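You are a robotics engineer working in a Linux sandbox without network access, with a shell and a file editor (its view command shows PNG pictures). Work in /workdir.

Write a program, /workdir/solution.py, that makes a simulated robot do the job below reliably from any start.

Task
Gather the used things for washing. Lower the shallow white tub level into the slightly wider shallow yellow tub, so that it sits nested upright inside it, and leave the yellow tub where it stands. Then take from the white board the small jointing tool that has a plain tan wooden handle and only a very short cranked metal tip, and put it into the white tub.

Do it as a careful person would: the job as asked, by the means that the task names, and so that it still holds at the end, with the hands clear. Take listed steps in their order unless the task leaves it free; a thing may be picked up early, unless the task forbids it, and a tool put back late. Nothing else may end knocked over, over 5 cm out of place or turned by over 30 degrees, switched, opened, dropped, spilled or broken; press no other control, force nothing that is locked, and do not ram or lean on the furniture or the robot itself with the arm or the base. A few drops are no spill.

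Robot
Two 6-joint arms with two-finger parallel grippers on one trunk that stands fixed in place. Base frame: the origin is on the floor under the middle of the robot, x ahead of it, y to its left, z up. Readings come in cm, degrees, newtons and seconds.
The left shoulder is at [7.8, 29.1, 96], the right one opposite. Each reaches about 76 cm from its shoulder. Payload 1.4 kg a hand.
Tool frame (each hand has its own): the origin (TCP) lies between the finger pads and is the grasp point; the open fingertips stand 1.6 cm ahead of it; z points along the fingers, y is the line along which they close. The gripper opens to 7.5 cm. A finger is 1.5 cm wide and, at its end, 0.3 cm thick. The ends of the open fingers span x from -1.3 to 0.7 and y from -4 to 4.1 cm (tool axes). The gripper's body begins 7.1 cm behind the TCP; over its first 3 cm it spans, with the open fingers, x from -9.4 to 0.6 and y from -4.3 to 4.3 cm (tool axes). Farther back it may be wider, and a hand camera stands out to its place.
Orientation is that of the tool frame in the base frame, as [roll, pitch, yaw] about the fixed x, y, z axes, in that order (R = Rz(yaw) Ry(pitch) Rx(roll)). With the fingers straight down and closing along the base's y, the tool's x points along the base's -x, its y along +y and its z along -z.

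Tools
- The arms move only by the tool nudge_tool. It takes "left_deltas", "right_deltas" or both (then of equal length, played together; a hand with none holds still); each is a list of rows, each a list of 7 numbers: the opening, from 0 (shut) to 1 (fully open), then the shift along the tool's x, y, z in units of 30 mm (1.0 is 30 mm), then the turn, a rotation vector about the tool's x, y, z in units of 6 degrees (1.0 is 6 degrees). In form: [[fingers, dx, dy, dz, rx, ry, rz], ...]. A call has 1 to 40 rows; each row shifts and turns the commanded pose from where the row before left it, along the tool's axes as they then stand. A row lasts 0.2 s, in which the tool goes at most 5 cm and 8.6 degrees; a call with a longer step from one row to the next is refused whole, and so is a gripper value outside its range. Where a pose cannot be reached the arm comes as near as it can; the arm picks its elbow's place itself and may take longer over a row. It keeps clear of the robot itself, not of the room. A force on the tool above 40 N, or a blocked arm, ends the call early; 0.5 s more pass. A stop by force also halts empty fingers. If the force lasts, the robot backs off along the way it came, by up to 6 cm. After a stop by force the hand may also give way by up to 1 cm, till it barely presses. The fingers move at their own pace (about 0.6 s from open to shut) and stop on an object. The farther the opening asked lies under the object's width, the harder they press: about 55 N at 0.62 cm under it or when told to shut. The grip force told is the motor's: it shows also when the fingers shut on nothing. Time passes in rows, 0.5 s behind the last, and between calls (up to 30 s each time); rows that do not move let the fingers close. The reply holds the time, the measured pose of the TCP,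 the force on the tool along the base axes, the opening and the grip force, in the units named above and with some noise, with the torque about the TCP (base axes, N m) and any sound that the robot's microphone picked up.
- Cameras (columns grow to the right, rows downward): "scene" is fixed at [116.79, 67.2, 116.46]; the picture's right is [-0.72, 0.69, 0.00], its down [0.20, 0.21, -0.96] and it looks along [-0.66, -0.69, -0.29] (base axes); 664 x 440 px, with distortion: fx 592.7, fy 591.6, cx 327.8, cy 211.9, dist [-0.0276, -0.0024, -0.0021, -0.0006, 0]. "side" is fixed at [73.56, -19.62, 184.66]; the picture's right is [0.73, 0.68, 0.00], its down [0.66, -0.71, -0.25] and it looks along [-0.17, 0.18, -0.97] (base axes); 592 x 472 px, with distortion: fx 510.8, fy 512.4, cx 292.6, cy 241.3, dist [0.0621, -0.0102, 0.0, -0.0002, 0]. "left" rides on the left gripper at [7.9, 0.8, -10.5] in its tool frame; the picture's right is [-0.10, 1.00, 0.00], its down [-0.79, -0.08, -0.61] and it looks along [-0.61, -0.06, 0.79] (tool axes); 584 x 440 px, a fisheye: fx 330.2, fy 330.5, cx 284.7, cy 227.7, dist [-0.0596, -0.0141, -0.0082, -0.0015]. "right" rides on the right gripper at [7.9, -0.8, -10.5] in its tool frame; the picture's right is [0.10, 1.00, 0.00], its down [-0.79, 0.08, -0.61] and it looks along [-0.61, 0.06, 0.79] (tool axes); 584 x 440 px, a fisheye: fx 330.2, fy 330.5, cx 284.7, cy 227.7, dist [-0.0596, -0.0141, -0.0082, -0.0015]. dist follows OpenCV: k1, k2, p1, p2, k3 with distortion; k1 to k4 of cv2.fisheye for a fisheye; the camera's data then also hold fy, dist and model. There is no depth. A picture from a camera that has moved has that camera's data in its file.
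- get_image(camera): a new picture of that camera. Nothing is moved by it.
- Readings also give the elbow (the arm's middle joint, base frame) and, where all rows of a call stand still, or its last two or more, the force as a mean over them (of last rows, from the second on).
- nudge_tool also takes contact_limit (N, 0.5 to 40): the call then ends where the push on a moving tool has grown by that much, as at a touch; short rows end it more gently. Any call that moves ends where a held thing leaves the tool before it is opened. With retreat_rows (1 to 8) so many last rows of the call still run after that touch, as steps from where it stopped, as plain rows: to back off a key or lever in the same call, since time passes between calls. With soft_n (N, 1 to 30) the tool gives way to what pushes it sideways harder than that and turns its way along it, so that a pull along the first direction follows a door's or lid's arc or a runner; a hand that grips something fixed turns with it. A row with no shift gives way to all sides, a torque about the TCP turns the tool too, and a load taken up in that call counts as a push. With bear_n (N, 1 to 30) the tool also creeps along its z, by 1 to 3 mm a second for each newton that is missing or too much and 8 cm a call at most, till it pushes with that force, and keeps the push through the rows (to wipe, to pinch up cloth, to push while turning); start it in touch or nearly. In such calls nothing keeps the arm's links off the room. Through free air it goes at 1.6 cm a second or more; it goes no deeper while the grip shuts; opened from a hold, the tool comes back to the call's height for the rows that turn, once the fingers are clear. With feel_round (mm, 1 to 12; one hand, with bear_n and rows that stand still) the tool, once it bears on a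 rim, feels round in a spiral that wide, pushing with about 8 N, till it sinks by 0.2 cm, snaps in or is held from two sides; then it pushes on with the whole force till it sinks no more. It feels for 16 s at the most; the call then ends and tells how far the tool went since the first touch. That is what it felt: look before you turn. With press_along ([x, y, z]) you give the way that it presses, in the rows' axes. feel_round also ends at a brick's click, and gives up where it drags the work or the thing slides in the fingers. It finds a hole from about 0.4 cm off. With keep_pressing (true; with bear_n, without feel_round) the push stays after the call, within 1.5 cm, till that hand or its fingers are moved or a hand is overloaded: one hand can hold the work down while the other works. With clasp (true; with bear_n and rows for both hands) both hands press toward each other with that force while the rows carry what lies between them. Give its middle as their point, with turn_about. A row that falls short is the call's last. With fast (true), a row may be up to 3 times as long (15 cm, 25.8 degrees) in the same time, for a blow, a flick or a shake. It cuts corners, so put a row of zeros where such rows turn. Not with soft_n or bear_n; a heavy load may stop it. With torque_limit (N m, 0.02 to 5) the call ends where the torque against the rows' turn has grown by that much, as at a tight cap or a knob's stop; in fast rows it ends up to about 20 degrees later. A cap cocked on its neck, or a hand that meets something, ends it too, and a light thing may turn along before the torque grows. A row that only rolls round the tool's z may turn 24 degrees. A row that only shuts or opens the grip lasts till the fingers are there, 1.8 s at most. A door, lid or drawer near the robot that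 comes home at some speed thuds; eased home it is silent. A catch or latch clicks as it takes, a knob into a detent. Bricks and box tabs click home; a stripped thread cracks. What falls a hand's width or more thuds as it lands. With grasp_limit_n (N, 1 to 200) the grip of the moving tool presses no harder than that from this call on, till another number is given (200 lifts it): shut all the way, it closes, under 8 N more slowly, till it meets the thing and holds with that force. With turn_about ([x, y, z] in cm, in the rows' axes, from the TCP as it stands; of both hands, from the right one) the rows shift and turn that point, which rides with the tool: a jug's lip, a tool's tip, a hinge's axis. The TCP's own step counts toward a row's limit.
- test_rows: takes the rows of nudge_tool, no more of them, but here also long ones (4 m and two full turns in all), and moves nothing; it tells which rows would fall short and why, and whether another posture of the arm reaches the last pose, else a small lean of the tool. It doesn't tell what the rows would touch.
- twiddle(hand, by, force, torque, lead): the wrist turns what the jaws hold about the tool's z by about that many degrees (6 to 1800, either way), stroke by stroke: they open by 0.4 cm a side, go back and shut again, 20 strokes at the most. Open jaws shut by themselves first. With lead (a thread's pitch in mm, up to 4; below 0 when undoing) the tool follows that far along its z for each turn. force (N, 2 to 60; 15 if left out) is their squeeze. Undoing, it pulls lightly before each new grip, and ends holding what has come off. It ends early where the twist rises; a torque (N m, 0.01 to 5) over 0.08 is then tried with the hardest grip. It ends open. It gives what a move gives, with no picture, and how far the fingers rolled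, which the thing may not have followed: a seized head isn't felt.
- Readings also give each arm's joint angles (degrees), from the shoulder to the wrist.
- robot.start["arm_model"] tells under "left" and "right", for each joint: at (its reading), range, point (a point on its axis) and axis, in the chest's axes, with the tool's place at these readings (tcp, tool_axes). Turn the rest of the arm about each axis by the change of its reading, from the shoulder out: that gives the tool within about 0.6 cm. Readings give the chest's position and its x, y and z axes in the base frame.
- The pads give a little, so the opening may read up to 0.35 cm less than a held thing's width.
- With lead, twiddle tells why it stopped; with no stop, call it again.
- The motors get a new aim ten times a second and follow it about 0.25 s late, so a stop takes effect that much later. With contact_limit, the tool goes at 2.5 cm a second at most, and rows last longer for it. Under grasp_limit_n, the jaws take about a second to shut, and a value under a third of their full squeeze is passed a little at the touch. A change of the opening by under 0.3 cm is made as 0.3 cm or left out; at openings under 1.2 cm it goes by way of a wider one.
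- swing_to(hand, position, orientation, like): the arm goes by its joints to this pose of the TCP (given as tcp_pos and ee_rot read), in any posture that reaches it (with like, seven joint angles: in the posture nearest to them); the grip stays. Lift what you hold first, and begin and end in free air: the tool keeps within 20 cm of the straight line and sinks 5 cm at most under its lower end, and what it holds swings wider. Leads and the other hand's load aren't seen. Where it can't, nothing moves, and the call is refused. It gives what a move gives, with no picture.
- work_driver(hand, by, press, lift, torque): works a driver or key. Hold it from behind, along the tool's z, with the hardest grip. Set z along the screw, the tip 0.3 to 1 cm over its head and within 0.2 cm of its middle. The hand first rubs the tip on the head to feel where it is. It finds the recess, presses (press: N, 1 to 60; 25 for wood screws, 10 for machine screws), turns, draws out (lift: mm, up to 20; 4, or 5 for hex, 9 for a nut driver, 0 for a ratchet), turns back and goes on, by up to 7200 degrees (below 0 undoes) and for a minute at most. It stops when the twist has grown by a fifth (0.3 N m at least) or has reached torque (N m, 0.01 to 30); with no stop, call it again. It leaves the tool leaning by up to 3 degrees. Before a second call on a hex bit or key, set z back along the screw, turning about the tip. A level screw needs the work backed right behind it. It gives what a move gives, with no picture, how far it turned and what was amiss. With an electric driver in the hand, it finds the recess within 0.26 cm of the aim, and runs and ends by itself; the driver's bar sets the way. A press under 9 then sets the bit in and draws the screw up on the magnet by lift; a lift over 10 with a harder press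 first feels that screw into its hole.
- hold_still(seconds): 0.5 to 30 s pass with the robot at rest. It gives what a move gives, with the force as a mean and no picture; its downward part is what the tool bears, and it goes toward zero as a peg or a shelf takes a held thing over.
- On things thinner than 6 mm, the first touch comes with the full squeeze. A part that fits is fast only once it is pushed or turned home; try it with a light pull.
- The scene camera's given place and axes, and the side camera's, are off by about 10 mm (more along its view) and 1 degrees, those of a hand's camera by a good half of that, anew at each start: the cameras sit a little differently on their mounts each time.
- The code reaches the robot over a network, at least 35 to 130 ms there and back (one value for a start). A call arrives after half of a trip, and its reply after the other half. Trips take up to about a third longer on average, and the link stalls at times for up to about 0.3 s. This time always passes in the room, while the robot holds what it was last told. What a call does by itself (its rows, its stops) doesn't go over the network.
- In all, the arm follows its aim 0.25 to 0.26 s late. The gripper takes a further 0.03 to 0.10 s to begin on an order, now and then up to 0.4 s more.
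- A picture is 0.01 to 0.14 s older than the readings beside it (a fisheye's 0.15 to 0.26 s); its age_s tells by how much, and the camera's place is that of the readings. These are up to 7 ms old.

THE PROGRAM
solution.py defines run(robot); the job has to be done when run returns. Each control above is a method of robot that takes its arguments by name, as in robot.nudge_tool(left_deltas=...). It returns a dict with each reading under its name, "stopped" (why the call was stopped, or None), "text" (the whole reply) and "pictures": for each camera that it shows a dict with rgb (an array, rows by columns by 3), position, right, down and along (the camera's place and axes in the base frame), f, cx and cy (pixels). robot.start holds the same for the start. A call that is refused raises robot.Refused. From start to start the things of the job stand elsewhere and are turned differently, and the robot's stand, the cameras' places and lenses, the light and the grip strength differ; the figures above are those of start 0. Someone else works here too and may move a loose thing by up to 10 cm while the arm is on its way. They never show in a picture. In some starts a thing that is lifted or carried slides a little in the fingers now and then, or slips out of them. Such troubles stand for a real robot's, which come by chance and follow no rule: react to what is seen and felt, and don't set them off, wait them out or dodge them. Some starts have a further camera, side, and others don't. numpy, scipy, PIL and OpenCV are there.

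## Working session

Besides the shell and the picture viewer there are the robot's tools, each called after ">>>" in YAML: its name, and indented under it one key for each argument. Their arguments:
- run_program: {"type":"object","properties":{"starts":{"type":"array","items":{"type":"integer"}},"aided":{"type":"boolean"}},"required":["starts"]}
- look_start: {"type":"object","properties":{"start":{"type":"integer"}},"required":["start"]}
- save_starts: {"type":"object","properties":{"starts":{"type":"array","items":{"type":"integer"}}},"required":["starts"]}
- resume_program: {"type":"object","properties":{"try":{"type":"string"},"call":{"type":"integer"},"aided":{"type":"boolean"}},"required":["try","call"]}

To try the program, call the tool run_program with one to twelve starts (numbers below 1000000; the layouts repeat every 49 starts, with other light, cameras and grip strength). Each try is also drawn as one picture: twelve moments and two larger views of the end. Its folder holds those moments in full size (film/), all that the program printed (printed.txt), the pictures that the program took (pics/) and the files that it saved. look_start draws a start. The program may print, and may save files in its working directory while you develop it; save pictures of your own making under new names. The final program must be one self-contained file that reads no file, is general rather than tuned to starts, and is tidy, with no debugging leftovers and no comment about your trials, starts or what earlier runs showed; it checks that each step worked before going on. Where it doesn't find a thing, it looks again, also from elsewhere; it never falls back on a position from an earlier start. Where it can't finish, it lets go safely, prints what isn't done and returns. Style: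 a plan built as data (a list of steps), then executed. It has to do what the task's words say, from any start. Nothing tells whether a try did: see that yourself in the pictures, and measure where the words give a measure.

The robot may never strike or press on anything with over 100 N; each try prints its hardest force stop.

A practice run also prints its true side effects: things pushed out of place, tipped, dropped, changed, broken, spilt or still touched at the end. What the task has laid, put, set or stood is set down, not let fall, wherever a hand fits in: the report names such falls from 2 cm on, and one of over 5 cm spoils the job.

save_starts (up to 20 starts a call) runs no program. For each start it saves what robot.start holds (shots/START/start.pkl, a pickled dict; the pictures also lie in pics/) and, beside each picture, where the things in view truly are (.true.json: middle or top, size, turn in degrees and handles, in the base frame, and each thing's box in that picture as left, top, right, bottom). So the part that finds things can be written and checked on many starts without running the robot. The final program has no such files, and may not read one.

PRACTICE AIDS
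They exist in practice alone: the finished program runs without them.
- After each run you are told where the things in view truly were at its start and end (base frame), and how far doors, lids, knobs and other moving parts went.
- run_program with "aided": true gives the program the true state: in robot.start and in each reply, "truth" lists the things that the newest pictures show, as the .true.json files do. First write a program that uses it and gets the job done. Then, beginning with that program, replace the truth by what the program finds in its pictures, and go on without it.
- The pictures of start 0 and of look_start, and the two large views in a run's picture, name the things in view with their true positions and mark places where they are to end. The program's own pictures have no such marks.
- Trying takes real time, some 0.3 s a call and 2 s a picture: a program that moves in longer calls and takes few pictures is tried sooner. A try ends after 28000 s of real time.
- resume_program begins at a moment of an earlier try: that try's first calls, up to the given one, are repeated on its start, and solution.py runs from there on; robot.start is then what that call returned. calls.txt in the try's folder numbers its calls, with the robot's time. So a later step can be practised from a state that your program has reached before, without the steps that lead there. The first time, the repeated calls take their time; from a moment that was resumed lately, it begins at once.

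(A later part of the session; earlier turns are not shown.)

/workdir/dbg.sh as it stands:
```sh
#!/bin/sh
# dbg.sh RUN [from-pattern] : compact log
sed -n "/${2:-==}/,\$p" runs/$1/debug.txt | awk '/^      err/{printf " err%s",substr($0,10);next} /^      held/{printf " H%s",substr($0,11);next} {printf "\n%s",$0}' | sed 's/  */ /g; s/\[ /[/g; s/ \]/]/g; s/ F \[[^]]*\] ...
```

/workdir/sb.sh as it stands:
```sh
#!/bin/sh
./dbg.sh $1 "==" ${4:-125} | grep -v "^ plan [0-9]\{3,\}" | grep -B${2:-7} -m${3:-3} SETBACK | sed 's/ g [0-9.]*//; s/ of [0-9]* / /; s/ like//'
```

```bash
cd /workdir && ./dbg.sh 031_start268 "== find the jointer" 135 | grep -v "^ plan [0-9]\{3,\}" | grep -v "NO of 8" | head -64; echo; ./dbg.sh 031_start366 "== lower" 135 | head -14;  ./sb.sh 031_start366 12 3 | tail -14
```

```text
== find the jointer
 #29 t73 r n8 [47 -29.7 96.2] w 7.5 g 0.1 err [0 0.3 0.2] 0.6 m 6.2 20
 #31 t80 r n6 [59 -29.8 100.5] w 7.5 g 0.2 err [-0 0.2 0.5] 0.5 m 4.4 41
 v14 jointer OK of 8 like 0.62 sc 0.61 seen 1.00 [75 -23.1 75.8] [3 -1 63] mot 0.000
 plan 1.3 [33.8 30 0.4]
 plan 3.9 [45 39.9 -0.9]
 #33 t87 r n6 [63.1 -24.3 90.9] w 7.5 g 0.0 err [-0 -0.3 -0.2] 0.7 m 2.7 43
 v15 jointer OK of 8 like 0.62 sc 0.58 seen 1.00 [74.5 -23.4 77] [4 3 62] mot 0.000
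== pick up the jointer
 plan 3.9 [7.4 32.1 -38 0.8 0.7 19.4 32.1 18.8 0.3 0.5]
 #35 t95 r n13 [69.3 -28.4 87.2] w 7.5 g 0.0 err [0.2 0.2 -0.1] 0.3 m 6.3 51
 v16 jointer OK of 3 like 0.63 sc 0.66 seen 1.00 [74.6 -23.2 77.1] [4 3 61] mot 0.000
 #37 t99 r n9 [72.1 -21.8 79.8] w 3.6 g 0.0 err [-0.3 -0.1 -0.9] 1.5 m 3.3 51
 #38 t100 r n2 [72.3 -21.8 79.9] w 3.6 g 0.1 err [-0.1 -0.1 -0.8] 0.3 m 3.3 51
 #39 t101 r n2 [72.6 -21.7 81] w 3.6 g 0.1 err [0.2 0 0.3] 0.5 m 3.3 51
 v17 jointer OK of 3 like 0.69 sc 0.67 seen 1.00 [75.2 -23.2 77.4] [4 3 61] mot 0.002
 #41 t104 r n5 [75.1 -22.5 78.9] w 3.58 g 0.0 err [0.4 0.1 0.5] 0.7 m 1.2 36
 #42 t105 r n1 [75.1 -22.5 78.9] w 3.6 g 0.0 err [0.3 0.1 0.5] 1.4 m 1.2 36
 #43 t107 r n3 [75 -22.6 78.9] w 3.58 g 0.0 err [0.3 0 0.5] 0.7 m 1.2 36
 v18 jointer OK of 3 like 0.63 sc 0.63 seen 1.00 [76 -23.6 77.5] [4 4 61] mot 0.017
 #45 t109 r n1 [74.9 -22.6 77.1] w 3.6 g 0.1 stopped in row 3 (right hand): the force on the tool passed its limit at 40 N (the reading
SETBACK stopped in row 3 (right hand): the force on the tool passed its limit at 40 N (the readings are from after the stop); the comma
 #46 t110 r n3 [73.5 -21.9 81.7] w 3.6 g 0.1 ['stops so far: 1, the hardest at 40 N'] err [0.4 -0.1 2] 2.0 m 2.1 45
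== find the jointer
 plan 1.4 [34.8 30.3 0.4]
 plan 4.2 [45 41.3 -0.9]
 #47 t114 r n14 [63.7 -24.2 91.4] w 7.5 g 0.1 ['stops so far: 1, the hardest at 40 N'] err [0 0.2 0.4] 0.5 m 2.6 45
 v19 jointer OK of 8 like 0.65 sc 0.60 seen 1.00 [74.7 -23.9 77.1] [5 3 62] mot 0.000
 v19 jointer OK of 3 like 0.65 sc 0.60 seen 1.00 [74.7 -23.9 77.1] [5 3 62] mot 0.000
 plan 1.1 [31.7 29.3 0.4]
 plan 3.1 [45 36.2 -0.9]
 #49 t123 r n4 [61.9 -22.3 91.2] w 7.5 g 0.2 ['stops so far: 1, the hardest at 40 N'] err [-0 -0.2 0.1] 0.4 m 2.7 41
 v20 jointer OK of 8 like 0.64 sc 0.59 seen 1.00 [74.7 -23.7 77] [5 3 62] mot 0.000
 v20 jointer OK of 3 like 0.64 sc 0.59 seen 1.00 [74.7 -23.7 77] [5 3 62] mot 0.000
== pick up the jointer
 plan 4.1 [7.7 34.4 -38 0.8 0.1 68.2 30.1 15.8 0.3 0.4]
 #51 t133 r n13 [69.3 -29 87.3] w 7.5 g 0.0 ['stops so far: 1, the hardest at 40 N'] err [-0.2 0.1 0] 0.5 m 6.3 51
 v21 jointer OK of 3 like 0.67 sc 0.70 seen 1.00 [74.8 -23.4 77.1] [5 3 61] mot 0.000
 #53 t137 r n9 [72.5 -21.7 80.4] w 3.6 g 0.0 ['stops so far: 1, the hardest at 40 N'] err [-0.2 -0.1 -0.2] 1.0 m 3.4 51
 #54 t138 r n2 [73 -21.7 81] w 3.6 g 0.1 ['stops so far: 1, the hardest at 40 N'] err [0.2 -0 0.3] 0.7 m 3.4 51
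 #55 t140 r n2 [72.8 -21.7 80.6] w 3.6 g 0.0 ['stops so far: 1, the hardest at 40 N'] err [0 -0.1 -0.1] 0.2 m 3.4 51
 v22 jointer OK of 3 like 0.69 sc 0.67 seen 1.00 [75.5 -23.4 77.3] [4 4 61] mot 0.003
 #57 t141 r n1 [73.5 -21.8 81] w 3.6 g 0.1 ['stops so far: 1, the hardest at 40 N'] err [0.1 -0.1 0.2] 0.4 m 2.7 49
 v23 jointer OK of 3 like 0.71 sc 0.69 seen 1.00 [75.5 -23.5 77.4] [4 3 61] mot 0.004
 #59 t144 r n3 [75.4 -22.6 78.3] w 3.58 g 0.0 ['stops so far: 1, the hardest at 40 N'] err [0.2 0.1 -0.1] 0.2 m 1.1 36
 v24 jointer OK of 3 like 0.65 sc 0.64 seen 1.00 [75.9 -23.9 76.3] [5 5 61] mot 0.015
 #61 t146 r n2 [76.1 -22.6 78.8] w 3.58 g 0.1 ['stops so far: 1, the hardest at 40 N'] err [0.6 0.5 1.4] 2.4 m 0.8 32
 #62 t147 r n2 [76.2 -22.7 78.6] w 3.58 g 0.0 ['stops so far: 1, the hardest at 40 N'] err [0.7 0.4 1.3] 2.5 m 0.8 32
 #63 t148 r n2 [76.3 -22.8 78.7] w 3.58 g 0.1 ['stops so far: 1, the hardest at 40 N'] err [0.8 0.4 1.4] 1.9 m 0.8 32
 v25 jointer OK of 3 like 0.58 sc 0.62 seen 1.00 [76.8 -24 77.4] [4 4 60] mot 0.016
 #65 t152 r n2 [74.5 -23.2 74] w 3.6 g 0.0 stopped in row 3 (right hand): the arm was blocked (hand on something outside); the commande
SETBACK stopped in row 3 (right hand): the arm was blocked (hand on something outside); the commanded pose is now the measured one
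 #66 t154 r n3 [74.5 -22.3 82] w 3.6 g 0.1 ['stops so far: 2, the hardest at 40 N'] err [1.7 0 5.2] 6.3 m 1.6 40
== find the jointer
 plan 1.5 [35.6 30.6 0.4]
 plan 4.4 [45 42.3 -0.9]
 #67 t158 r n14 [63.8 -24.6 89.6] w 7.5 g 0.1 ['stops so far: 2, the hardest at 40 N'] err [-0.3 0.2 -1.4] 2.4 m 2.6 46
 v26 jointer150 OK of 2 like 0.62 sc 0.56 seen 1.00 [75.2 -24.4 77.8] [-5 3 55] mot 0.000
 plan 1.1 [32.2 29.5 0.4]
 plan 3.3 [45 37.1 -0.9]
 #69 t166 r n4 [61.9 -22.9 89.7] w 7.5 g 0.1 ['stops so far: 2, the hardest at 40 N'] err [-0.3 -0.3 -1.4] 2.0 m 2.7 42
 v27 jointer160 OK of 2 like 0.57 sc 0.53 seen 1.00 [74.6 -24.1 78.1] [1 8 53] mot 0.000
== pick up the jointer


== lower it into the yellow tub
 #21 t48 l n25 [33.1 -20.6 91.1] w 0.54 g 51.2 err [-0.2 0.3 -0.4] 0.8 m 2.4 42
 v11 white tub OK of 3 like 0.67 sc 0.67 seen 0.87 [39.2 -19.6 91.3] [-5 4 -70] col 1.13 H [-0.1 6.1 0.6] [-14 -146 -13]
 v11 yellow tub NO of 3 like 0.30 sc 0.30 seen 0.28 [38.6 -20.3 82.6] [-2 6 -0] col -1.00
 v11 yellow tub NO of 5 like 0.33 sc 0.50 seen 0.32 [38.2 -18.6 85.1] [0 5 -0] col -1.00
SETBACK the yellow tub isn't in sight where it was
 #23 t53 l n33 [33.1 -20.4 98.2] w 0.54 g 50.6 the arm can't reach that far ["left hand out of reach, approached as far as the arm can:
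 #25 t66 l n57 [48.1 17.9 81.7] w 0.54 g 50.7 err [0 -0.3 -0] 0.5 m 17.2 65
 #26 t68 l n2 [48.1 18.1 81.7] w 0.54 g 50.8 err [0 -0.1 0] 0.2 m 17.2 65
 #27 t69 l n2 [48.2 18.3 81.7] w 2.05 g 0.0 
 #28 t71 l n7 [47 18.1 87.3] w 2.05 g 0.1 err [0.2 0 0] 0.2 m 16.6 67
 #29 t73 l n3 [47 17.4 90.7] w 2.05 g 0.1 err [0.2 -0 0.2] 0.3 m 14.8 60
== see that it is nested
--
 #69 t182 r n9 [72.6 -21 80] w 3.58 err [-0.1 0.1 -0.6] 0.8 m 3.3 51
 #70 t183 r n2 [73 -21 80.5] w 3.58 err [0.3 0.1 -0.1] 0.4 m 3.3 51
 #71 t184 r n1 [72.8 -21.1 80.7] w 3.58 err [0.1 0 0.1] 0.2 m 3.3 51
 v28 jointer OK 0.63 sc 0.63 seen 0.94 [75.2 -23.3 77.3] [3 3 61] mot 0.002
 #73 t187 r n2 [73.2 -21.2 81] w 3.58 err [-0.1 0.1 0.2] 0.5 m 2.8 50
 v29 jointer OK 0.61 sc 0.63 seen 0.93 [75.2 -23.3 77.3] [2 4 60] mot 0.004
 #75 t189 r n3 [75.2 -22.3 77.9] w 3.58 err [0.1 -0 -0.4] 0.7 m 1.2 36
 #76 t190 r n1 [75.7 -22.1 78.9] w 3.58 err [0.6 0.2 0.6] 2.3 m 1.2 36
 #77 t192 r n2 [75.6 -22.2 78.8] w 3.58 err [0.5 0.1 0.5] 1.3 m 1.2 36
 v30 jointer OK 0.57 sc 0.59 seen 1.00 [76.7 -23.7 77.4] [4 4 58] mot 0.013
 v30 jointer NO 0.40 sc 0.59 seen 1.00 [76.7 -23.7 77.4] [4 4 58] mot 0.011
 #79 t195 r n2 [75 -22.5 76.1] w 3.58 the arm can't reach that far ['right hand out of reach, approached as far as the 
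SETBACK the arm can't reach that far
```

```bash
cd /workdir && ls && wc -l src/* && cat build.sh && cat src/00_head* src/10_geometry*
```

```text
__pycache__
build.sh
cam.py
dbg.sh
e1.py
e10.py
e11.py
e12.py
e13.py
e2.py
e3.py
e4.py
e5.py
e6.py
e7.py
e8.py
e9.py
ed.py
endv.py
exp1.py
exp2.py
exp_common.py
f1.py
f2.py
far.py
far2.py
fb.py
fb.sh
fing0.py
g1.py
g2.py
g3.py
g4.py
j1.py
j2.py
j3.py
j4.py
j5.py
j6.py
j7.py
j8.py
j9.py
k0.py
k1.py
kin.py
lib.py
mm.py
mont.py
my
pics
r1.py
r2.py
r3.py
r4.py
r5.py
reach.py
refine.py
runs
sb.sh
shots
show.py
solution.py
src
src_c4
start0
t1.py
t10.py
t11.py
t12.py
t13.py
t2.py
t3.py
t4.py
t5.py
t6.py
t7.py
t8.py
t9.py
tab.py
tab2.py
top.py
tubfit0.py
x_drop.py
x_noside.py
z.py
z1.py
    8 src/00_head.py
  110 src/10_geometry.py
  178 src/20_shapes.py
  176 src/30_view.py
  251 src/40_finding.py
   73 src/50_linkage.py
  165 src/60_planning.py
  110 src/70_hand.py
  368 src/80_job.py
   64 src/90_debug.py
 1503 total
#!/bin/sh
if [ "$1" = final ]; then cat src/[0-8]*.py > solution.py; else cat src/*.py > solution.py; fi
python -m py_compile solution.py && wc -l solution.py
from dataclasses import dataclass
from itertools import chain

import cv2
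import numpy as np
from scipy.optimize import least_squares
from scipy.spatial.transform import Rotation

# ---------------------------------------------------------------- geometry (cm, degrees)

X, Y, Z = np.eye(3)
FINGERS_DOWN = np.diag([-1.0, 1.0, -1.0])


def norm(v):
    return float(np.linalg.norm(v))


def unit(v):
    v = np.asarray(v, float)
    return v / (np.linalg.norm(v, axis=-1, keepdims=True) + 1e-12)


def spin(rotvec):
    """Rotation matrices for rotation vectors in degrees."""
    return Rotation.from_rotvec(np.asarray(rotvec, float), degrees=True).as_matrix()


def rotvec_of(R):
    return Rotation.from_matrix(R).as_rotvec(degrees=True)


def wrapped(degrees):
    return (degrees + 180) % 360 - 180


def bearing(v):
    return np.degrees(np.arctan2(v[..., 1], v[..., 0]))


def toward(degrees):
    a = np.radians(degrees)
    return np.stack([np.cos(a), np.sin(a), np.zeros_like(a)], -1)


def angle_between(a, b):
    return float(np.degrees(np.arccos(np.clip(unit(a) @ unit(b), -1, 1))))


def aligning(a, b):
    """The least rotation that takes direction a to direction b."""
    return spin(unit(np.cross(a, b)) * angle_between(a, b))


def about(axis, degrees):
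    return spin(np.multiply.outer(degrees, axis))


def excess(value, limit=0.0):
    return np.maximum(value - limit, 0.0)


class Pose:
    """A place p and axes R, or arrays of them; calling it maps points of its own frame outward."""

    def __init__(self, p=(0, 0, 0), R=np.eye(3)):
        self.p, self.R = np.array(p, float), np.array(R, float)

    def __call__(self, points):
        points = np.asarray(points, float)
        if points.ndim == 1:
            return self.R @ points + self.p
        return self.turn(points) + self.p[..., None, :]

    def __getitem__(self, index):
        return Pose(self.p[index], self.R[index] if self.R.ndim > 2 else self.R)

    def turn(self, directions):
        return directions @ self.R.swapaxes(-1, -2)

    def __matmul__(self, other):
        return Pose((self.R @ other.p[..., None])[..., 0] + self.p, self.R @ other.R)

    def inverse(self):
        back = self.R.swapaxes(-1, -2)
        return Pose(-(back @ self.p[..., None])[..., 0], back)

    def shifted(self, by):
        return Pose(self.p + by, self.R)

    def raised(self, by):
        return self.shifted(np.multiply.outer(by, Z))

    def levelled(self):
        return Pose(self.p, about(Z, bearing(self.R[:, 0])))

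    def blend(self, other, t):
        return Pose(self.p + np.multiply.outer(t, other.p - self.p), self.R @ about(rotvec_of(self.R.T @ other.R), t))

    def gap(self, other):
        """Distance and angle to another pose."""
        return norm(other.p - self.p), norm(rotvec_of(self.R.T @ other.R))


def cheapest(cost, *ranges):
    """The arguments within the ranges at which a vectorised cost is least, and that cost."""
    low, high = np.array(ranges, float).T
    rng = np.random.default_rng(0)
    tries = rng.uniform(low, high, (800 * len(ranges), len(ranges)))
    for _ in range(8 + len(ranges)):
        costs = cost(*tries.T)
        best = tries[np.argsort(costs)[:40]]
        steps = best[rng.integers(40, size=600)] - best[rng.integers(40, size=600)]
        offspring = best[rng.integers(20, size=600)] + steps * rng.uniform(0, 0.9, (600, 1))
        tries = np.clip(np.vstack([best, offspring + rng.normal(0, 0.005, steps.shape) * (high - low)]), low, high)
    return tries[0], float(costs.min())
```

```bash
cd /workdir && cat src/50_linkage* src/60_planning*
```

```text
# ---------------------------------------------------------------- what an arm can reach

class Linkage:
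    """An arm's joint angles for poses of its tool, with the elbow up."""
    JOINTS = [0, 1, 3, 4, 5, 6]

    def __init__(self, model, chest):
        points, axes = np.array(model["point"]) + chest, np.array(model["axis"])
        tool = Pose(np.array(model["tcp"]) + chest, np.transpose(model["tool_axes"]))
        fingers, out = tool.R[:, 2], unit(np.cross(axes[1], Z))
        wrist = points[6] + fingers * ((points[5] - points[6]) @ fingers)
        self.base, self.wrist = points[0] * [1, 1, 0], tool.inverse()(wrist)
        chain = (np.array([points[1], points[3], points[4], wrist]) - self.base) @ (out + 1j * Z)
        self.shoulder, self.links = chain[0], abs(np.diff(chain))
        self.low, self.high = np.array(model["range"])[self.JOINTS].T
        self.now = np.array(model["at"])[self.JOINTS]
        pitch = np.cross(out, Z)
        self.signs = np.sign((axes[self.JOINTS] * [Z, pitch, pitch, pitch, out, fingers]).sum(1))
        self.zero = self._angles(tool)[0]

    def _angles(self, pose):
        upper, fore, hand = self.links
        wrist, fingers = pose(self.wrist) - self.base, pose.R[..., 2]
        out = toward(bearing(wrist))
        plane = out + 1j * Z
        dip = np.angle((fingers * plane).sum(-1))
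        span = (wrist * plane).sum(-1) - hand * np.exp(1j * dip) - self.shoulder
        elbow = -np.arccos(np.clip((abs(span) ** 2 - upper ** 2 - fore ** 2) / (2 * upper * fore), -1, 1))
        lift = np.angle(span / (upper + fore * np.exp(1j * elbow)))
        sway = np.arcsin(np.clip((fingers * np.cross(Z, out)).sum(-1), -1, 1))
        under = out * np.sin(dip)[..., None] - Z * np.cos(dip)[..., None]
        roll = np.arctan2((np.cross(under, pose.R[..., 0]) * fingers).sum(-1), (under * pose.R[..., 0]).sum(-1))
        angles = np.degrees(np.stack([np.radians(bearing(wrist)), lift, elbow, dip - lift - elbow, sway, roll], -1))
        return angles, upper + fore - abs(span)

    def distance(self, points):
        return np.linalg.norm((points - self.base)[..., :2], axis=-1)

    def joints(self, pose):
        return self.now + self.signs * wrapped(self._angles(pose)[0] - self.zero)

    def turned(self, pose, angles):
        """The tool's pose after the joints have turned by small angles."""
        probe = 0.01 * np.eye(6)
        rates = (self.joints(Pose(pose.p + probe[:, :3], spin(probe[:, 3:]) @ pose.R)) - self.joints(pose)) / 0.01
        change = np.linalg.lstsq(rates.T, angles, rcond=1e-3)[0]
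        return Pose(pose.p + change[:3], spin(change[3:]) @ pose.R)

    def stiction(self, pose):
        """By how many degrees each joint's command must lead it before it follows."""
        return np.array([0.2, 0.015 * self.distance(pose.p), 0.4, 0.4, 0.3, 0.3])

    def margins(self, pose):
        """The length that the arm has to spare, and the least angle left to a joint's end."""
        joints = self.joints(pose)
        return self._angles(pose)[1], np.minimum(joints - self.low, self.high - joints).min(-1)

    def eased(self, pose, most=5.0):
        """The pose drawn toward the arm's base, by so much at most, where it would stretch the arm."""
        return pose.shifted(-toward(bearing(pose.p - self.base)) * min(most, excess(3.0, self.margins(pose)[0])))

    def leaned(self, pose):
        """The pose with the wrist leaning back toward the arm's base, where it would stretch the arm."""
        angles = np.arange(0, 36, 2.0)
        poses = Pose(np.tile(pose.p, (len(angles), 1)), about(np.cross(toward(bearing(pose.p - self.base)), Z), angles) @ pose.R)
        return poses[np.argmin(self.strain(poses) + angles / 100)]

    def strain(self, pose):
        """0 for an easy pose, 1 at the edge of what is safe to ask for, and steeply more beyond."""
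        spare, angle = self.margins(pose)
        return (excess(4.0, spare) / 3.0) ** 4 + (excess(12.0, angle) / 8.0) ** 4


# ---------------------------------------------------------------- choosing grips and set-down poses

RIM_DEPTH = 2.5         # how far the fingertips reach down the white tub's wall
RIM_OPENING = 4.5
FETCH_DEPTH = 1.5       # the same two for a pinch that only draws a far tub nearer
FETCH_OPENING = 6.2
EASY_REACH = 68.5       # a tub that is farther from the arm's base is drawn nearer first
RIM_SLANT = 12.0        # at this slant the outer fingertip lies against the wall under the bead
TUB_HOVER = 8.0         # height of the carried tub's rim over the yellow one's
LYING_DEPTH = 2.5       # how far the jointer's middle lies under the rim when its butt rests in the tub


@dataclass
class Grasp:
    cost: float
    grip: Pose              # the tool in the thing's frame
    opening: float
    squared: Pose           # the same after the fingers have shut and turned the thing square to them
    swing: float = 0.0      # the turn about the vertical on the way to the target


def tip_advance(depth, lean):
    """How far along the fingers the TCP lies past a point that their tips are to pass by this depth."""
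    lean = np.radians(lean)
    return (depth - 0.45 * abs(np.sin(lean))) / np.cos(lean) - Fingers.TIP


def standoff(grip):
    """From here the hand's camera has the thing that the grip is to take in full view."""
    return grip.shifted(12.0 * unit(0.9 * Z - grip.R @ Fingers.GAZE))


def hover(grip):
    """Just clear of the thing, straight up between the fingers' faces."""
    across = grip.R[..., 1]
    return grip.shifted(3.3 * unit(Z - across * across[..., 2:]))


def rim_grip(heading, side, lean, skew, depth=RIM_DEPTH):
    """The tool's pose in a tub's frame that pinches the wall on its left (1) or right (-1).

    With a skew the fingers meet the wall askew and swing the tub square to them as they shut.
    """
    R = about(Z, skew) @ about(X, -side * RIM_SLANT) @ about(Y, -lean) @ FINGERS_DOWN
    wall = np.multiply.outer(side, Y) * (WHITE.rim - 0.25) - Z * depth / 2
    return Pose(R=about(Z, heading)) @ Pose(wall + R[..., 2] * tip_advance(depth / 2, lean)[..., None], R)


def bump_into(yellow, *tools):
    """How deep the hand would come into the room round the yellow tub at these poses."""
    balls = Fingers(FETCH_OPENING).balls
    return sum(excess(YELLOW.overlap(yellow.inverse() @ tool, balls, 2.5)) for tool in tools)


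def plan_fetch(linkage, white, yellow):
    """A shallow pinch on the near side of the white tub's rim, which reaches farthest."""
    def cost(side, lean, skew, heading):
        grip = white.pose @ rim_grip(heading, np.sign(side), lean, skew, FETCH_DEPTH)
        strain = linkage.strain(grip) + linkage.strain(hover(grip))
        bump = bump_into(yellow, grip, standoff(grip), grip.shifted(-5.0 * toward(bearing(white.middle - linkage.base))))
        return 5 * strain + 3 * bump + ((lean - 25) / 25) ** 2 + (skew / 25) ** 2

    (side, lean, skew, heading), least = cheapest(cost, (-1, 1), (0, 60), (-36, 36), (-150, 150))
    grip, squared = (rim_grip(heading, np.sign(side), lean, angle, FETCH_DEPTH) for angle in (skew, 0.0))
    return Grasp(least, grip, FETCH_OPENING, squared)


def plan_drawing(linkage, tool, white, yellow):
    """The shift that brings the pinched white tub well within reach and keeps it and the hand off the yellow one."""
    def cost(angle, length):
        shift = toward(angle + bearing(linkage.base - white.p)) * length[:, None]
        far = excess(linkage.distance(white.p + shift), EASY_REACH - 5.0)
        close = sum(excess(WHITE.rim + YELLOW.rim + 5.0, np.linalg.norm(white.p + t * shift - yellow.p, axis=1))
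                    for t in (0.5, 1.0))
        return (far / 2) ** 2 + close ** 2 + 3 * bump_into(yellow, tool.shifted(shift / 2), tool.shifted(shift)) + length / 10

    (angle, length), _ = cheapest(cost, (-60, 60), (3, 18))
    return toward(angle + bearing(linkage.base - white.p)) * length


def plan_tub(linkage, white, yellow):
    """A grip on the white tub's rim with which the arm can also lower it into the yellow one."""
    def cost(side, lean, skew, take, give):
        grip = white.pose @ rim_grip(take, np.sign(side), lean, skew)
        seat = yellow @ rim_grip(give, np.sign(side), lean, 0 * skew)
        strain = sum(linkage.strain(pose) for pose in (grip, hover(grip), seat, seat.raised(TUB_HOVER)))
        bump = bump_into(yellow, grip, standoff(grip))
        twist = sum((wrapped(heading - bearing(tub.p - linkage.base)) / 70) ** 2
                    for heading, tub in ((take, white.pose), (give, yellow)))
        return 2 * strain + 3 * bump + twist + ((lean - 25) / 25) ** 2 + (skew / 15) ** 2

    (side, lean, skew, take, give), least = cheapest(cost, (-1, 1), (0, 52), (-20, 20), (-150, 150), (-150, 150))
    side = np.sign(side)
    return Grasp(least, rim_grip(take, side, lean, skew), RIM_OPENING, rim_grip(take, side, lean, 0.0), give - take - skew)


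def handle_opening(tilt, skew):
    """A hand that tilts round the handle opens less, or its lower finger would meet the board early."""
    return 2 * Jointer.RADIUS + np.interp(abs(tilt), [5, 25], [2.8, 1.0]) + 0.055 * abs(skew)


def handle_grip(station, lean, tilt, facing, skew):
    """The tool's pose in the jointer's frame that holds its handle, facing the crank (1) or the butt (-1)."""
    R = about(Z, skew) @ about(X, tilt) @ about(Z, 90 - 90 * facing) @ about(Y, -lean) @ FINGERS_DOWN
    slant = np.radians(abs(tilt))
    depth = np.minimum(0.9, (Jointer.RADIUS - (Jointer.RADIUS + 0.3) * np.sin(slant)) / np.cos(slant))
    return Pose(np.multiply.outer(station, X) + R[..., 2] * tip_advance(depth, lean)[..., None], R)


LAYING_RANGES = (-180, 180), (25, 65), (-90, 90), (-3, 4), (-4, 4)


def laid_in_tub(shape, grip, heading, rise, roll, along, across):
    """The jointer's pose in the tub's frame, butt down and as low as it and the hand that holds it can go."""
    R = about(Y, -rise) @ about(X, roll)
    offset = np.multiply.outer(along, X) + np.multiply.outer(across, Y)
    pose = Pose(R=about(Z, heading)) @ Pose(offset - R @ shape.middle, R)
    fingers = Fingers(2 * Jointer.RADIUS + 1.2).balls
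    return pose.raised(np.maximum(WHITE.overlap(pose, shape.balls, 0.15), WHITE.overlap(pose @ grip, fingers, 0.4) + 0.3))


def laying_cost(linkage, shape, grip, tub, *laying):
    pose = laid_in_tub(shape, grip, *laying)
    tool = tub @ pose @ grip
    drop = pose(shape.middle)[..., 2] + LYING_DEPTH
    twist = (wrapped(bearing(tool.R[..., 1]) - 90 - bearing(tub.p - linkage.base)) / 90) ** 2
    strain = linkage.strain(tool) + linkage.strain(tool.raised(7.0))
    # The crank tips out over the rim where most of the shank lies outside it, or where the butt has room to slide.
    overhang = excess(np.linalg.norm(pose(0.4 * shape.crank[0] + 0.6 * shape.crank[1])[..., :2], axis=-1), WHITE.rim - 0.2)
    slack = excess(WHITE.foot - 0.6, np.linalg.norm(pose.p[..., :2], axis=-1))
    return drop + 3 * excess(drop, 1.6) + 0.3 * twist + 1.5 * (strain + slack + overhang + overhang ** 2)


def shove(tub, tool):
    """How far the hand at this pose would push the pair of tubs aside."""
    balls = Fingers(5.0).balls
    x, y, z = np.moveaxis((tub.inverse() @ tool)(balls[:, :3]), -1, 0)
    beside = YELLOW.rim + YELLOW.slope * np.minimum(z + SEATED, 0.0) - np.hypot(x, y)
    return excess(np.minimum(beside, -z) + balls[:, 3] + 1.5).max(-1)


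def plan_jointer(linkage, jointer, tub):
    """A grip on the jointer's handle with which the arm can also lay it into the tub."""
    def cost(station, lean, tilt, facing, skew, *laying):
        grip, squared = (handle_grip(station, lean, tilt, np.sign(facing), angle) for angle in (skew, 0 * skew))
        tool = jointer.pose @ grip
        strain = linkage.strain(tool) + linkage.strain(hover(tool))
        bump = sum(shove(tub, pose) for pose in (tool, hover(tool), standoff(tool).shifted((tool.p - standoff(tool).p) / 3)))
        balls = tool(Fingers.WRIST_BALLS[:, :3])[..., 2] - Fingers.WRIST_BALLS[:, 3]
        bump += 2 * excess(jointer.middle[2], balls.min(-1)) + excess(lean, 44) / 8
        awkward = (tilt / 20) ** 2 + ((station - 6.5) / 3) ** 2 + ((lean - 20) / 30) ** 2 + (facing < 0) + abs(skew) / 2.5
        return 4 * strain + 0.3 * awkward + 1.5 * bump + laying_cost(linkage, jointer.shape, squared, tub, *laying)

    ranges = (3, 9.2), (-20, 58), (-38, 38), (-0.5, 1), (-40, 40), *LAYING_RANGES
    (station, lean, tilt, facing, skew, *_), least = cheapest(cost, *ranges)
    grip, squared = (handle_grip(station, lean, tilt, np.sign(facing), angle) for angle in (skew, 0.0))
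    return Grasp(least, grip, handle_opening(tilt, skew), squared)


def plan_laying(linkage, shape, grip, tub):
    """The jointer's pose in the tub's frame for a grip as it has turned out."""
    laying, _ = cheapest(lambda *laying: laying_cost(linkage, shape, grip, tub, *laying), *LAYING_RANGES)
    return laid_in_tub(shape, grip, *laying)
```

```bash
cd /workdir && cat src/70_hand*
```

```text
# ---------------------------------------------------------------- moving a hand

FULL_OPENING = 7.5
TOO_FAR = "the arm can't reach that far"


class Setback(Exception):
    """A step did not work out; the text says why."""


class Hand:
    """One arm with its gripper and its camera."""

    def __init__(self, robot, readings, side):
        self.robot, self.readings, self.side = robot, readings, side
        self.linkage = Linkage(readings["arm_model"][side], np.array(readings["chest position"]))
        self.opening = FULL_OPENING
        self.lead = np.zeros(6)         # by how much each joint's command is ahead of it
        view = View(readings["pictures"][side])
        self.mount = fit(view, Fingers(self.width), self.pose, 0.6, 0.4).pose.inverse() @ view.camera

    @property
    def pose(self):
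        turn = Rotation.from_euler("xyz", self.readings[self.side + "_ee_rot"], degrees=True)
        return Pose(self.readings[self.side + "_tcp_pos"], turn.as_matrix())

    @property
    def width(self):
        return self.readings[self.side + "_width"]

    def play(self, steps, **limits):
        """Play rows of shifts and turns, and come to rest. Returns why they were stopped, if they were."""
        rows = [[self.opening / FULL_OPENING, *map(float, step)] for step in [*steps, np.zeros(6), np.zeros(6)]]
        for first in range(0, len(rows), 40):
            reply = self.robot.nudge_tool(**{self.side + "_deltas": rows[first:first + 40]}, **limits)
            self.readings.update(reply)
            if reply["stopped"] or "out of reach" in reply["text"]:
                return reply["stopped"] or TOO_FAR
        return None

    def move(self, *goals, pace=2.5, **limits):
        """Go by straight lines through the goals, by at most pace cm a row."""
        arm, (*_, before, goal) = self.linkage, (self.pose, *goals)
        last_turns = arm.joints(goal) - arm.joints(goal.blend(before, min(1.0, 3.0 / (0.01 + goal.gap(before)[0]))))
        lead = arm.stiction(goal) * np.clip(last_turns / 0.15, -1, 1)
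        steps, at = [], arm.turned(self.pose, self.lead)
        for aim in (*goals[:-1], arm.turned(goal, lead)):
            distance, angle = at.gap(aim)
            path = at.blend(aim, np.linspace(0, 1, int(max(distance, angle / 2) / pace) + 2))
            hops = path[:-1].inverse() @ path[1:]
            steps.extend(np.c_[hops.p / 3, rotvec_of(hops.R) / 6])
            at = aim
        stopped = self.play(steps, **limits)
        lead = 0.0 if stopped else lead + arm.joints(goal) - arm.joints(self.pose)
        self.lead = np.clip(lead, -arm.stiction(goal), arm.stiction(goal))
        return None if stopped == TOO_FAR and norm(goal.p - self.pose.p) < 1.2 else stopped

    def settle(self, goal, tolerance=0.25, **options):
        """Move, and make up for what the soft joints leave short."""
        for _ in range(3):
            stopped = self.move(goal, **options)
            distance, angle = self.pose.gap(goal)
            if stopped or (distance < tolerance and angle < 5 * tolerance):
                break
        return stopped

    def set_opening(self, opening):
        self.opening = opening
        self.play([np.zeros(6)] * 2)

    def look(self):
        view = View(self.robot.get_image(camera=self.side)["pictures"][self.side], self.pose @ self.mount)
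        view.cover(Fingers(self.width), self.pose)
        return view

    def outpost(self, angle, distance, height, lean):
        """A pose that faces away from the arm's base, at an angle that counts toward the arm's own side."""
        heading = angle if self.side == "left" else -angle
        return Pose(self.linkage.base + toward(heading) * distance + Z * height,
                    about(Z, heading) @ about(Y, -lean) @ FINGERS_DOWN)

    def vantage(self, point, floor):
        """Cost and pose from which the camera looks down on a point from close by."""
        lens, fingers = self.mount.p, Fingers(FULL_OPENING)

        def pose_at(lean, distance, turn):
            R = about(Z, bearing(point - self.linkage.base) + turn) @ about(Y, -lean) @ FINGERS_DOWN
            return Pose(point - R @ lens - distance[..., None] * (R @ unit([-0.39, 0.0, 0.92])), R)

        def cost(lean, distance, turn):
            pose = pose_at(lean, distance, turn)
            low = excess(floor, fingers.lowest(pose))
            return self.linkage.strain(pose) + low ** 2 + ((lean - 8) / 25) ** 2 + ((distance - 25) / 12) ** 2 + (turn / 40) ** 2

        best, least = cheapest(cost, (0, 45), (22, 50), (-60, 60))
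        return least, pose_at(*best[:, None])[0]

    def lowest(self):
        return Fingers(self.width).lowest(self.pose)

    def travel(self, goal, floor):
        """Go to a pose by a way on which no part of the hand is lower than the floor, but at its ends."""
        def lifted(pose):
            return self.linkage.eased(pose.raised(excess(floor, Fingers(self.width).lowest(pose))), 3.0)

        if norm(goal.p - self.pose.p) < 1.0:
            return self.move(goal)
        return self.move(lifted(self.pose), lifted(self.pose.blend(goal, 0.5)), lifted(goal), goal, pace=3.5)
```

```bash
cd /workdir && cat src/80_job*
```

```text
# ---------------------------------------------------------------- the job

CLEAR_Z = BENCH_Z + 11.0        # hands travel above this height
SURVEY = [(0, 41, 96, 12), (0, 53, 100, 38), (-28, 42, 96, 14), (24, 42, 96, 14), (-24, 53, 100, 38), (20, 53, 100, 38),
          (0, 26, 98, 5), (-55, 40, 96, 14), (-40, 26, 98, 5)]       # angle, distance, height, lean
HELD_WIDTH = {WHITE.name: (0.2, 1.1), JOINTER.name: (1.8, 2.9)}
OUT_OF_REACH = 60.0             # no grip that costs more is tried


class Job:
    """The hands, what is known of the things, and the steps of the plan."""

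    def __init__(self, robot):
        self.robot = robot
        readings = dict(robot.start)
        self.hands = [Hand(robot, readings, side) for side in ("right", "left")]
        self.fixed_cameras = [name for name in ("side", "scene") if name in readings["pictures"]]
        self.hand = self.hands[0]
        self.known = {}         # a thing's name: its latest sighting
        self.grasp = None       # the latest grip's plan
        self.held = None        # the carried thing's sighting, in the tool frame
        self.source = None      # the tool's pose where the carried thing was taken
        self.inward = None      # along the bench, toward the white tub's first place: loads keep to that side of its end
        self.bare_yellow = None  # the whiteness of the yellow tub's inside
        self.empty_tub = None   # the look of the nested tub's inside before the jointer goes in
        self.first_sight = None  # the view and the sighting with which the jointer was found on the board

    def pose_of(self, shape):
        return self.known[shape.name].pose

    def distance(self, point):
        return min(hand.linkage.distance(point) for hand in self.hands)

    # -- looking

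    def fixed_views(self):
        for name in self.fixed_cameras:
            yield View(self.robot.get_image(camera=name)["pictures"][name])

    def survey_views(self):
        for hand in self.hands:
            self.use(hand)
            hand.opening = FULL_OPENING
            for post in SURVEY:
                hand.travel(hand.outpost(*post), CLEAR_Z)
                yield hand.look()

    def close_view(self, point):
        """A picture of a point from the hand that can come nearest to it."""
        (_, pose), hand = min(((hand.vantage(point, CLEAR_Z), hand) for hand in self.hands), key=lambda pair: pair[0][0])
        self.use(hand)
        hand.opening = FULL_OPENING
        hand.travel(pose, CLEAR_Z)
        return hand.look()

    def locate(self, shape, height, views):
        """Go through views until one shows the thing, at about that height, and a close look bears it out."""
        for view in views:
            found = search(view, shape, np.array([50.0, 0.0, height]), 60.0)
            if found and self.distance(found.middle) < 85.0:
                point = found.middle * [1, 1, 0] + Z * height
                view = self.close_view(point)
                found = search(view, shape, point, 12.0)
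                if found and found.merit > 0.48:
                    self.known[shape.name] = found
                    return view
        raise Setback(f"can't find the {shape.name}")

    def is_other_tool(self, handle):
        """Whether a handle already lay there, away from the jointer, when that was first found."""
        view, jointer = self.first_sight
        if norm(handle(HANDLE.middle) - jointer.middle) < 4.5:
            return False
        before = fit(view, HANDLE, handle, 0.6, 2.5)
        return before.score > 0.42 and before.seen > 0.4

    def recover_jointer(self):
        """Look round the place where the jointer was lost. True once two looks agree on where it lies."""
        lost, heading = self.known[JOINTER.name].middle * [1, 1, 0] + Z * JOINTER_Z, self.pose_of(JOINTER).R[:, 0]
        places, sightings = [lost, *(lost + 11.0 * toward(np.arange(180, -180, -60.0)))], []
        while places and len(sightings) < 8:
            place = places.pop(0)
            found = search_fallen(self.close_view(place), place, heading, self.is_other_tool)
            if found and norm(found.middle - lost) < 19.0:
                sightings.append(found)
                alike = sorted((s for s in sightings if norm(s.middle - found.middle) < 3.0), key=lambda s: -s.merit)
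                if len(alike) == 1:
                    places.insert(0, found.middle * [1, 1, 0] + [-2.0, 3.0, JOINTER_Z])
                elif alike[0].merit + alike[1].merit > 0.92:
                    self.known[JOINTER.name] = alike[0]
                    return True
        return False

    def observe(self, shape, view=None):
        """Measure a thing anew with the working hand's camera; returns how far that moves it."""
        view, last = view or self.hand.look(), self.known[shape.name]
        found = follow(view, last)
        if not found or found.merit < 0.58:
            rival = search(view, last.shape, last.middle, 15.0)
            if rival and (not found or rival.merit > found.merit + 0.01 * norm(rival.middle - last.middle)):
                found = rival
        if not found:
            raise Setback(f"the {shape.name} isn't in sight where it was")
        self.known[shape.name] = found
        return norm(found.middle - last.middle)

    def look_into_nest(self):
        """Measure the pair of tubs, always from the same place; returns the look of the inside."""
        place = self.pose_of(YELLOW).raised(SEATED).p
        view = self.close_view(place)
        found = search(view, NEST, place, 9.0)
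        if not found or (whiteness(view, found.pose) or 0.0) < self.bare_yellow + 0.2:
            raise Setback("the white tub isn't seen in the yellow one")
        self.known[NEST.name] = found
        return inside_of(view, found.pose)

    def inspect_load(self):
        """Measure how the carried thing sits in the hand; returns the view, with that thing covered."""
        self.check_grip()
        view, tool = self.hand.look(), self.hand.pose
        found = follow_held(view, self.held, tool)
        if not found:
            raise Setback(f"the {self.held.shape.name} isn't seen in the hand")
        self.held = Sighting(found.shape, tool.inverse() @ found.pose)
        view.cover(found.shape, found.pose)
        return view

    # -- handling

    def park(self, hand):
        rest = hand.outpost(40, 25, 102, 5)
        if norm(hand.pose.p - rest.p) > 4.0:
            hand.travel(rest, CLEAR_Z)

    def use(self, hand):
        """Make this the working hand, with the other out of its way."""
        if hand is not self.hand:
            self.park(self.hand)
        self.hand = hand

    def grip_on(self, shape):
        """The tool's pose for the planned grip: on the thing as last seen, and leaning as planned."""
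        pose = self.pose_of(shape)
        return Pose(pose(self.grasp.grip.p), pose.levelled().R @ self.grasp.grip.R)

    def stand_off(self, shape, planner, other):
        """Plan a grip on a thing with regard to another, and look from near by. True if it is where it was."""
        found = self.known[shape.name]
        level = Sighting(found.shape, Pose(found.middle, found.pose.levelled().R) @ Pose(-found.shape.middle))
        plans = [(planner(hand.linkage, level, self.pose_of(other).levelled()), hand) for hand in self.hands]
        self.grasp, hand = min(plans, key=lambda pair: pair[0].cost)
        if self.grasp.cost > OUT_OF_REACH:
            raise Setback(f"the {shape.name} is out of reach")
        self.use(hand)
        hand.opening = FULL_OPENING
        hand.travel(standoff(self.grip_on(shape)), CLEAR_Z)
        return self.observe(shape) < 1.5

    def close_in(self, shape):
        """Bring the open fingers round a thing, measuring it anew at each stop. False if it has been moved."""
        hand = self.hand
        hand.opening = self.grasp.opening
        for station, tolerance in ((hover, 0.5), (lambda pose: pose, 0.35)):
            for _ in range(3):
                goal = station(self.grip_on(shape))
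                self.check(hand.settle(goal, pace=1.2))
                propped = np.clip(hand.pose.p[2] - goal.p[2], 0.0, 0.8)     # by a finger that rests on the board
                if self.observe(shape) > 2.0:
                    hand.move(hover(hand.pose), pace=1.5)
                    return False
                miss = hand.pose.inverse()(station(self.grip_on(shape)).raised(propped).p)
                if abs(miss * [0.6, 1.0, 1.0]).max() < tolerance:
                    break
        return True

    def take(self, shape, planner, other):
        if not any(self.stand_off(shape, planner, other) and self.close_in(shape) for _ in range(6)):
            raise Setback(f"the {shape.name} is seen elsewhere each time")
        hand, found = self.hand, self.known[shape.name]
        in_hand = self.grasp.squared.inverse()
        if shape is JOINTER:
            in_hand = hand.pose.inverse() @ found.pose @ self.grasp.grip @ in_hand
        self.source, self.held = hand.pose, Sighting(found.shape, in_hand)
        hand.set_opening(0.0)
        self.check_grip()

    @staticmethod
    def check(stopped):
        if stopped:
            raise Setback(stopped)

    def check_grip(self):
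        least, most = HELD_WIDTH[self.held.shape.name]
        if not least < self.hand.width < most:
            raise Setback(f"the fingers don't hold the {self.held.shape.name}")

    def carry(self, *goals, pace=2.0):
        self.check(self.hand.move(*goals, pace=pace))
        self.check_grip()

    def line_up(self, target, tool_goal):
        """Bring the load over its target, measuring both anew after each move."""
        for attempt in range(6):
            self.check(self.hand.settle(tool_goal(), pace=1.2))
            self.observe(target, self.inspect_load())
            if norm(tool_goal().p - self.hand.pose.p) < 0.3 + 0.08 * attempt:
                return
        raise Setback(f"can't line up with the {target.name}")

    def release(self, play):
        """Open by a little, and draw the fingers off along their length."""
        hand = self.hand
        self.known[self.held.shape.name], self.held = Sighting(self.held.shape, hand.pose @ self.held.pose), None
        hand.set_opening(min(hand.width + play, FULL_OPENING))
        clear = hand.pose.shifted(-2.5 * hand.pose.R[:, 2]).raised(0.5)
        hand.move(clear, clear.raised(3.0), pace=1.0)

    def let_go(self):
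        """After a setback: put back what the hand still holds, and lift it clear."""
        hand, back = self.hand, self.source
        if self.held and hand.width > 0.15:
            rise = excess(hand.pose.p[2], back.p[2]) + 7.0 * (norm((hand.pose.p - back.p)[:2]) > 3.0)
            hand.move(hand.pose.raised(back.p[2] + rise - hand.pose.p[2]), hand.linkage.leaned(back.raised(rise)),
                      back.raised(2.0), pace=2.0)
            hand.settle(back.raised(0.2), pace=0.8)
        if self.held:
            self.release(1.5)
        if hand.lowest() < CLEAR_Z:
            hand.move(hover(hand.pose), pace=1.5)

    # -- steps

    def clear_hands(self):
        for hand in self.hands:
            self.park(hand)

    def find_tubs(self):
        overviews = list(self.fixed_views())
        view = self.locate(YELLOW, BENCH_Z + YELLOW.height, chain(overviews, self.survey_views()))
        self.bare_yellow = whiteness(view, self.pose_of(YELLOW)) or 0.6
        self.locate(WHITE, BENCH_Z + WHITE.height, chain(overviews, self.survey_views()))
        if self.inward is None:
            self.inward = toward(bearing(self.pose_of(WHITE).p - self.pose_of(YELLOW).p))

    def fetch_tub(self):
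        if self.distance(self.pose_of(WHITE).p) > EASY_REACH:
            self.take(WHITE, plan_fetch, YELLOW)
            hand, tool = self.hand, self.hand.pose
            shift = plan_drawing(hand.linkage, tool, tool @ self.held.pose, self.pose_of(YELLOW))
            self.source = tool.shifted(shift)
            self.carry(tool.shifted(shift / 3).raised(0.8), self.source.raised(0.8), pace=1.2)
            self.check(hand.settle(self.source, pace=0.8))
            self.release(2.0)
            self.known[WHITE.name] = Sighting(WHITE, Pose(self.pose_of(WHITE).p))

    def pick_tub(self):
        self.take(WHITE, plan_tub, YELLOW)
        self.carry(self.hand.linkage.eased(self.hand.pose.raised(3.0), 2.0))
        self.inspect_load()

    def tool_over_yellow(self, height=TUB_HOVER, turn=0.0):
        """The tool's pose that holds the white tub on the yellow one's axis."""
        white, yellow = self.hand.pose @ self.held.pose, self.pose_of(YELLOW)
        R = aligning(white.R[:, 2], yellow.R[:, 2]) @ about(white.R[:, 2], turn) @ white.R
        return Pose(yellow(Z * height), R) @ self.held.pose.inverse()

    def nest_tub(self):
        hand = self.hand
        above = self.tool_over_yellow(TUB_HOVER + 1.4, self.grasp.swing)
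        self.carry(hand.linkage.eased(hand.pose.raised(above.p[2] + 0.5 - hand.pose.p[2])), above)
        self.observe(YELLOW, self.inspect_load())
        self.line_up(YELLOW, self.tool_over_yellow)
        depth = -Fingers(hand.width).lowest(self.held.pose.inverse())
        self.check(hand.settle(self.tool_over_yellow(np.clip(depth - 0.5, SEATED, SEATED + 1.4)), pace=0.6))
        self.release(1.0)

    def check_nest(self):
        self.empty_tub = self.look_into_nest()

    def find_jointer(self):
        if not (self.first_sight and self.recover_jointer()):
            self.first_sight = self.locate(JOINTER, JOINTER_Z, self.survey_views()), self.known[JOINTER.name]

    def pick_jointer(self):
        self.take(JOINTER, plan_jointer, NEST)
        hand = self.hand
        self.carry(hand.pose.raised(2.0), hand.linkage.leaned(hand.pose.raised(4.0)))
        self.inspect_load()
        if self.held.shape is HANDLE:
            handle = hand.pose @ self.held.pose
            found = with_crank(hand.look(), handle, handle.R[:, 0])
            self.held = Sighting(found.shape, hand.pose.inverse() @ found.pose)

    def lay_jointer(self):
        hand = self.hand
        laid = plan_laying(hand.linkage, self.held.shape, self.held.pose.inverse(), self.pose_of(NEST))

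        def tool_at(height):
            """On a slant that takes the butt well past the rim and then up to the wall."""
            return self.pose_of(NEST) @ laid.shifted(height * (Z + 0.1 * laid.levelled().R[:, 0])) @ self.held.pose.inverse()

        above = tool_at(9.0)
        short = np.interp(above.R[2, 2], [-0.77, -0.35], [1.0, 7.0])        # a flat hand sees the tub only from before it
        above = above.shifted(-short * toward(bearing(above.R[:, 2])))
        above = above.raised(excess(self.pose_of(NEST).p[2] + 9.0, above.p[2]))
        lifted = hand.pose.raised(4.0)
        inside = lifted.blend(above, 0.4)
        inside = inside.shifted(self.inward * np.clip(61.0 - hand.linkage.distance(inside.p), 2.0, 7.0))
        self.carry(*map(hand.linkage.leaned, (lifted, inside, above)))
        self.observe(NEST, self.inspect_load())
        self.line_up(NEST, lambda: tool_at(6.8))
        self.check(hand.settle(tool_at(0.1), pace=0.8))
        self.release(1.4)

    def check_jointer(self):
        if changed_share(self.empty_tub, self.look_into_nest()) < 0.25:
            raise Setback("the white tub still looks empty")


@dataclass
class Step:
    aim: str            # the part of the task that the step serves
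    name: str
    action: object
    fallback: str       # the step to go on with after a setback
    tries: int = 6      # so many setbacks in this step end the job


NESTING = "nest the white tub in the yellow one"
GATHERING = "put the jointer into the white tub"
PLAN = [
    Step(NESTING, "clear the view", Job.clear_hands, fallback="clear the view"),
    Step(NESTING, "find the tubs", Job.find_tubs, fallback="clear the view", tries=3),
    Step(NESTING, "draw the white tub within easy reach", Job.fetch_tub, fallback="clear the view"),
    Step(NESTING, "pick up the white tub", Job.pick_tub, fallback="clear the view"),
    Step(NESTING, "lower it into the yellow tub", Job.nest_tub, fallback="see that it is nested"),
    Step(NESTING, "see that it is nested", Job.check_nest, fallback="clear the view"),
    Step(GATHERING, "find the jointer", Job.find_jointer, fallback="find the jointer", tries=3),
    Step(GATHERING, "pick up the jointer", Job.pick_jointer, fallback="find the jointer"),
    Step(GATHERING, "lay it into the white tub", Job.lay_jointer, fallback="see that it lies in the tub"),
    Step(GATHERING, "see that it lies in the tub", Job.check_jointer, fallback="find the jointer"),
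]


def attempt(job, name, action):
    """Do one step; False if it did not work out."""
    try:
        action(job)
    except (Setback, job.robot.Refused) as why:
        print(f"Setback in '{name}': {why}")
        return False
    return True


def run(robot):
    job, names = Job(robot), [step.name for step in PLAN]
    at, tries_left = 0, {step.name: step.tries for step in PLAN}
    while at < len(PLAN) and tries_left[names[at]]:
        step = PLAN[at]
        if attempt(job, step.name, step.action):
            at += 1
        else:
            attempt(job, "let go", Job.let_go)
            tries_left[step.name] -= 1
            at = names.index(step.fallback)
    attempt(job, "take the hands clear", Job.clear_hands)
    undone = dict.fromkeys(step.aim for step in PLAN[at:])
    print("Not done: " + "; ".join(undone) if undone else "Done: the tubs are nested and the jointer lies in the white one.")
```

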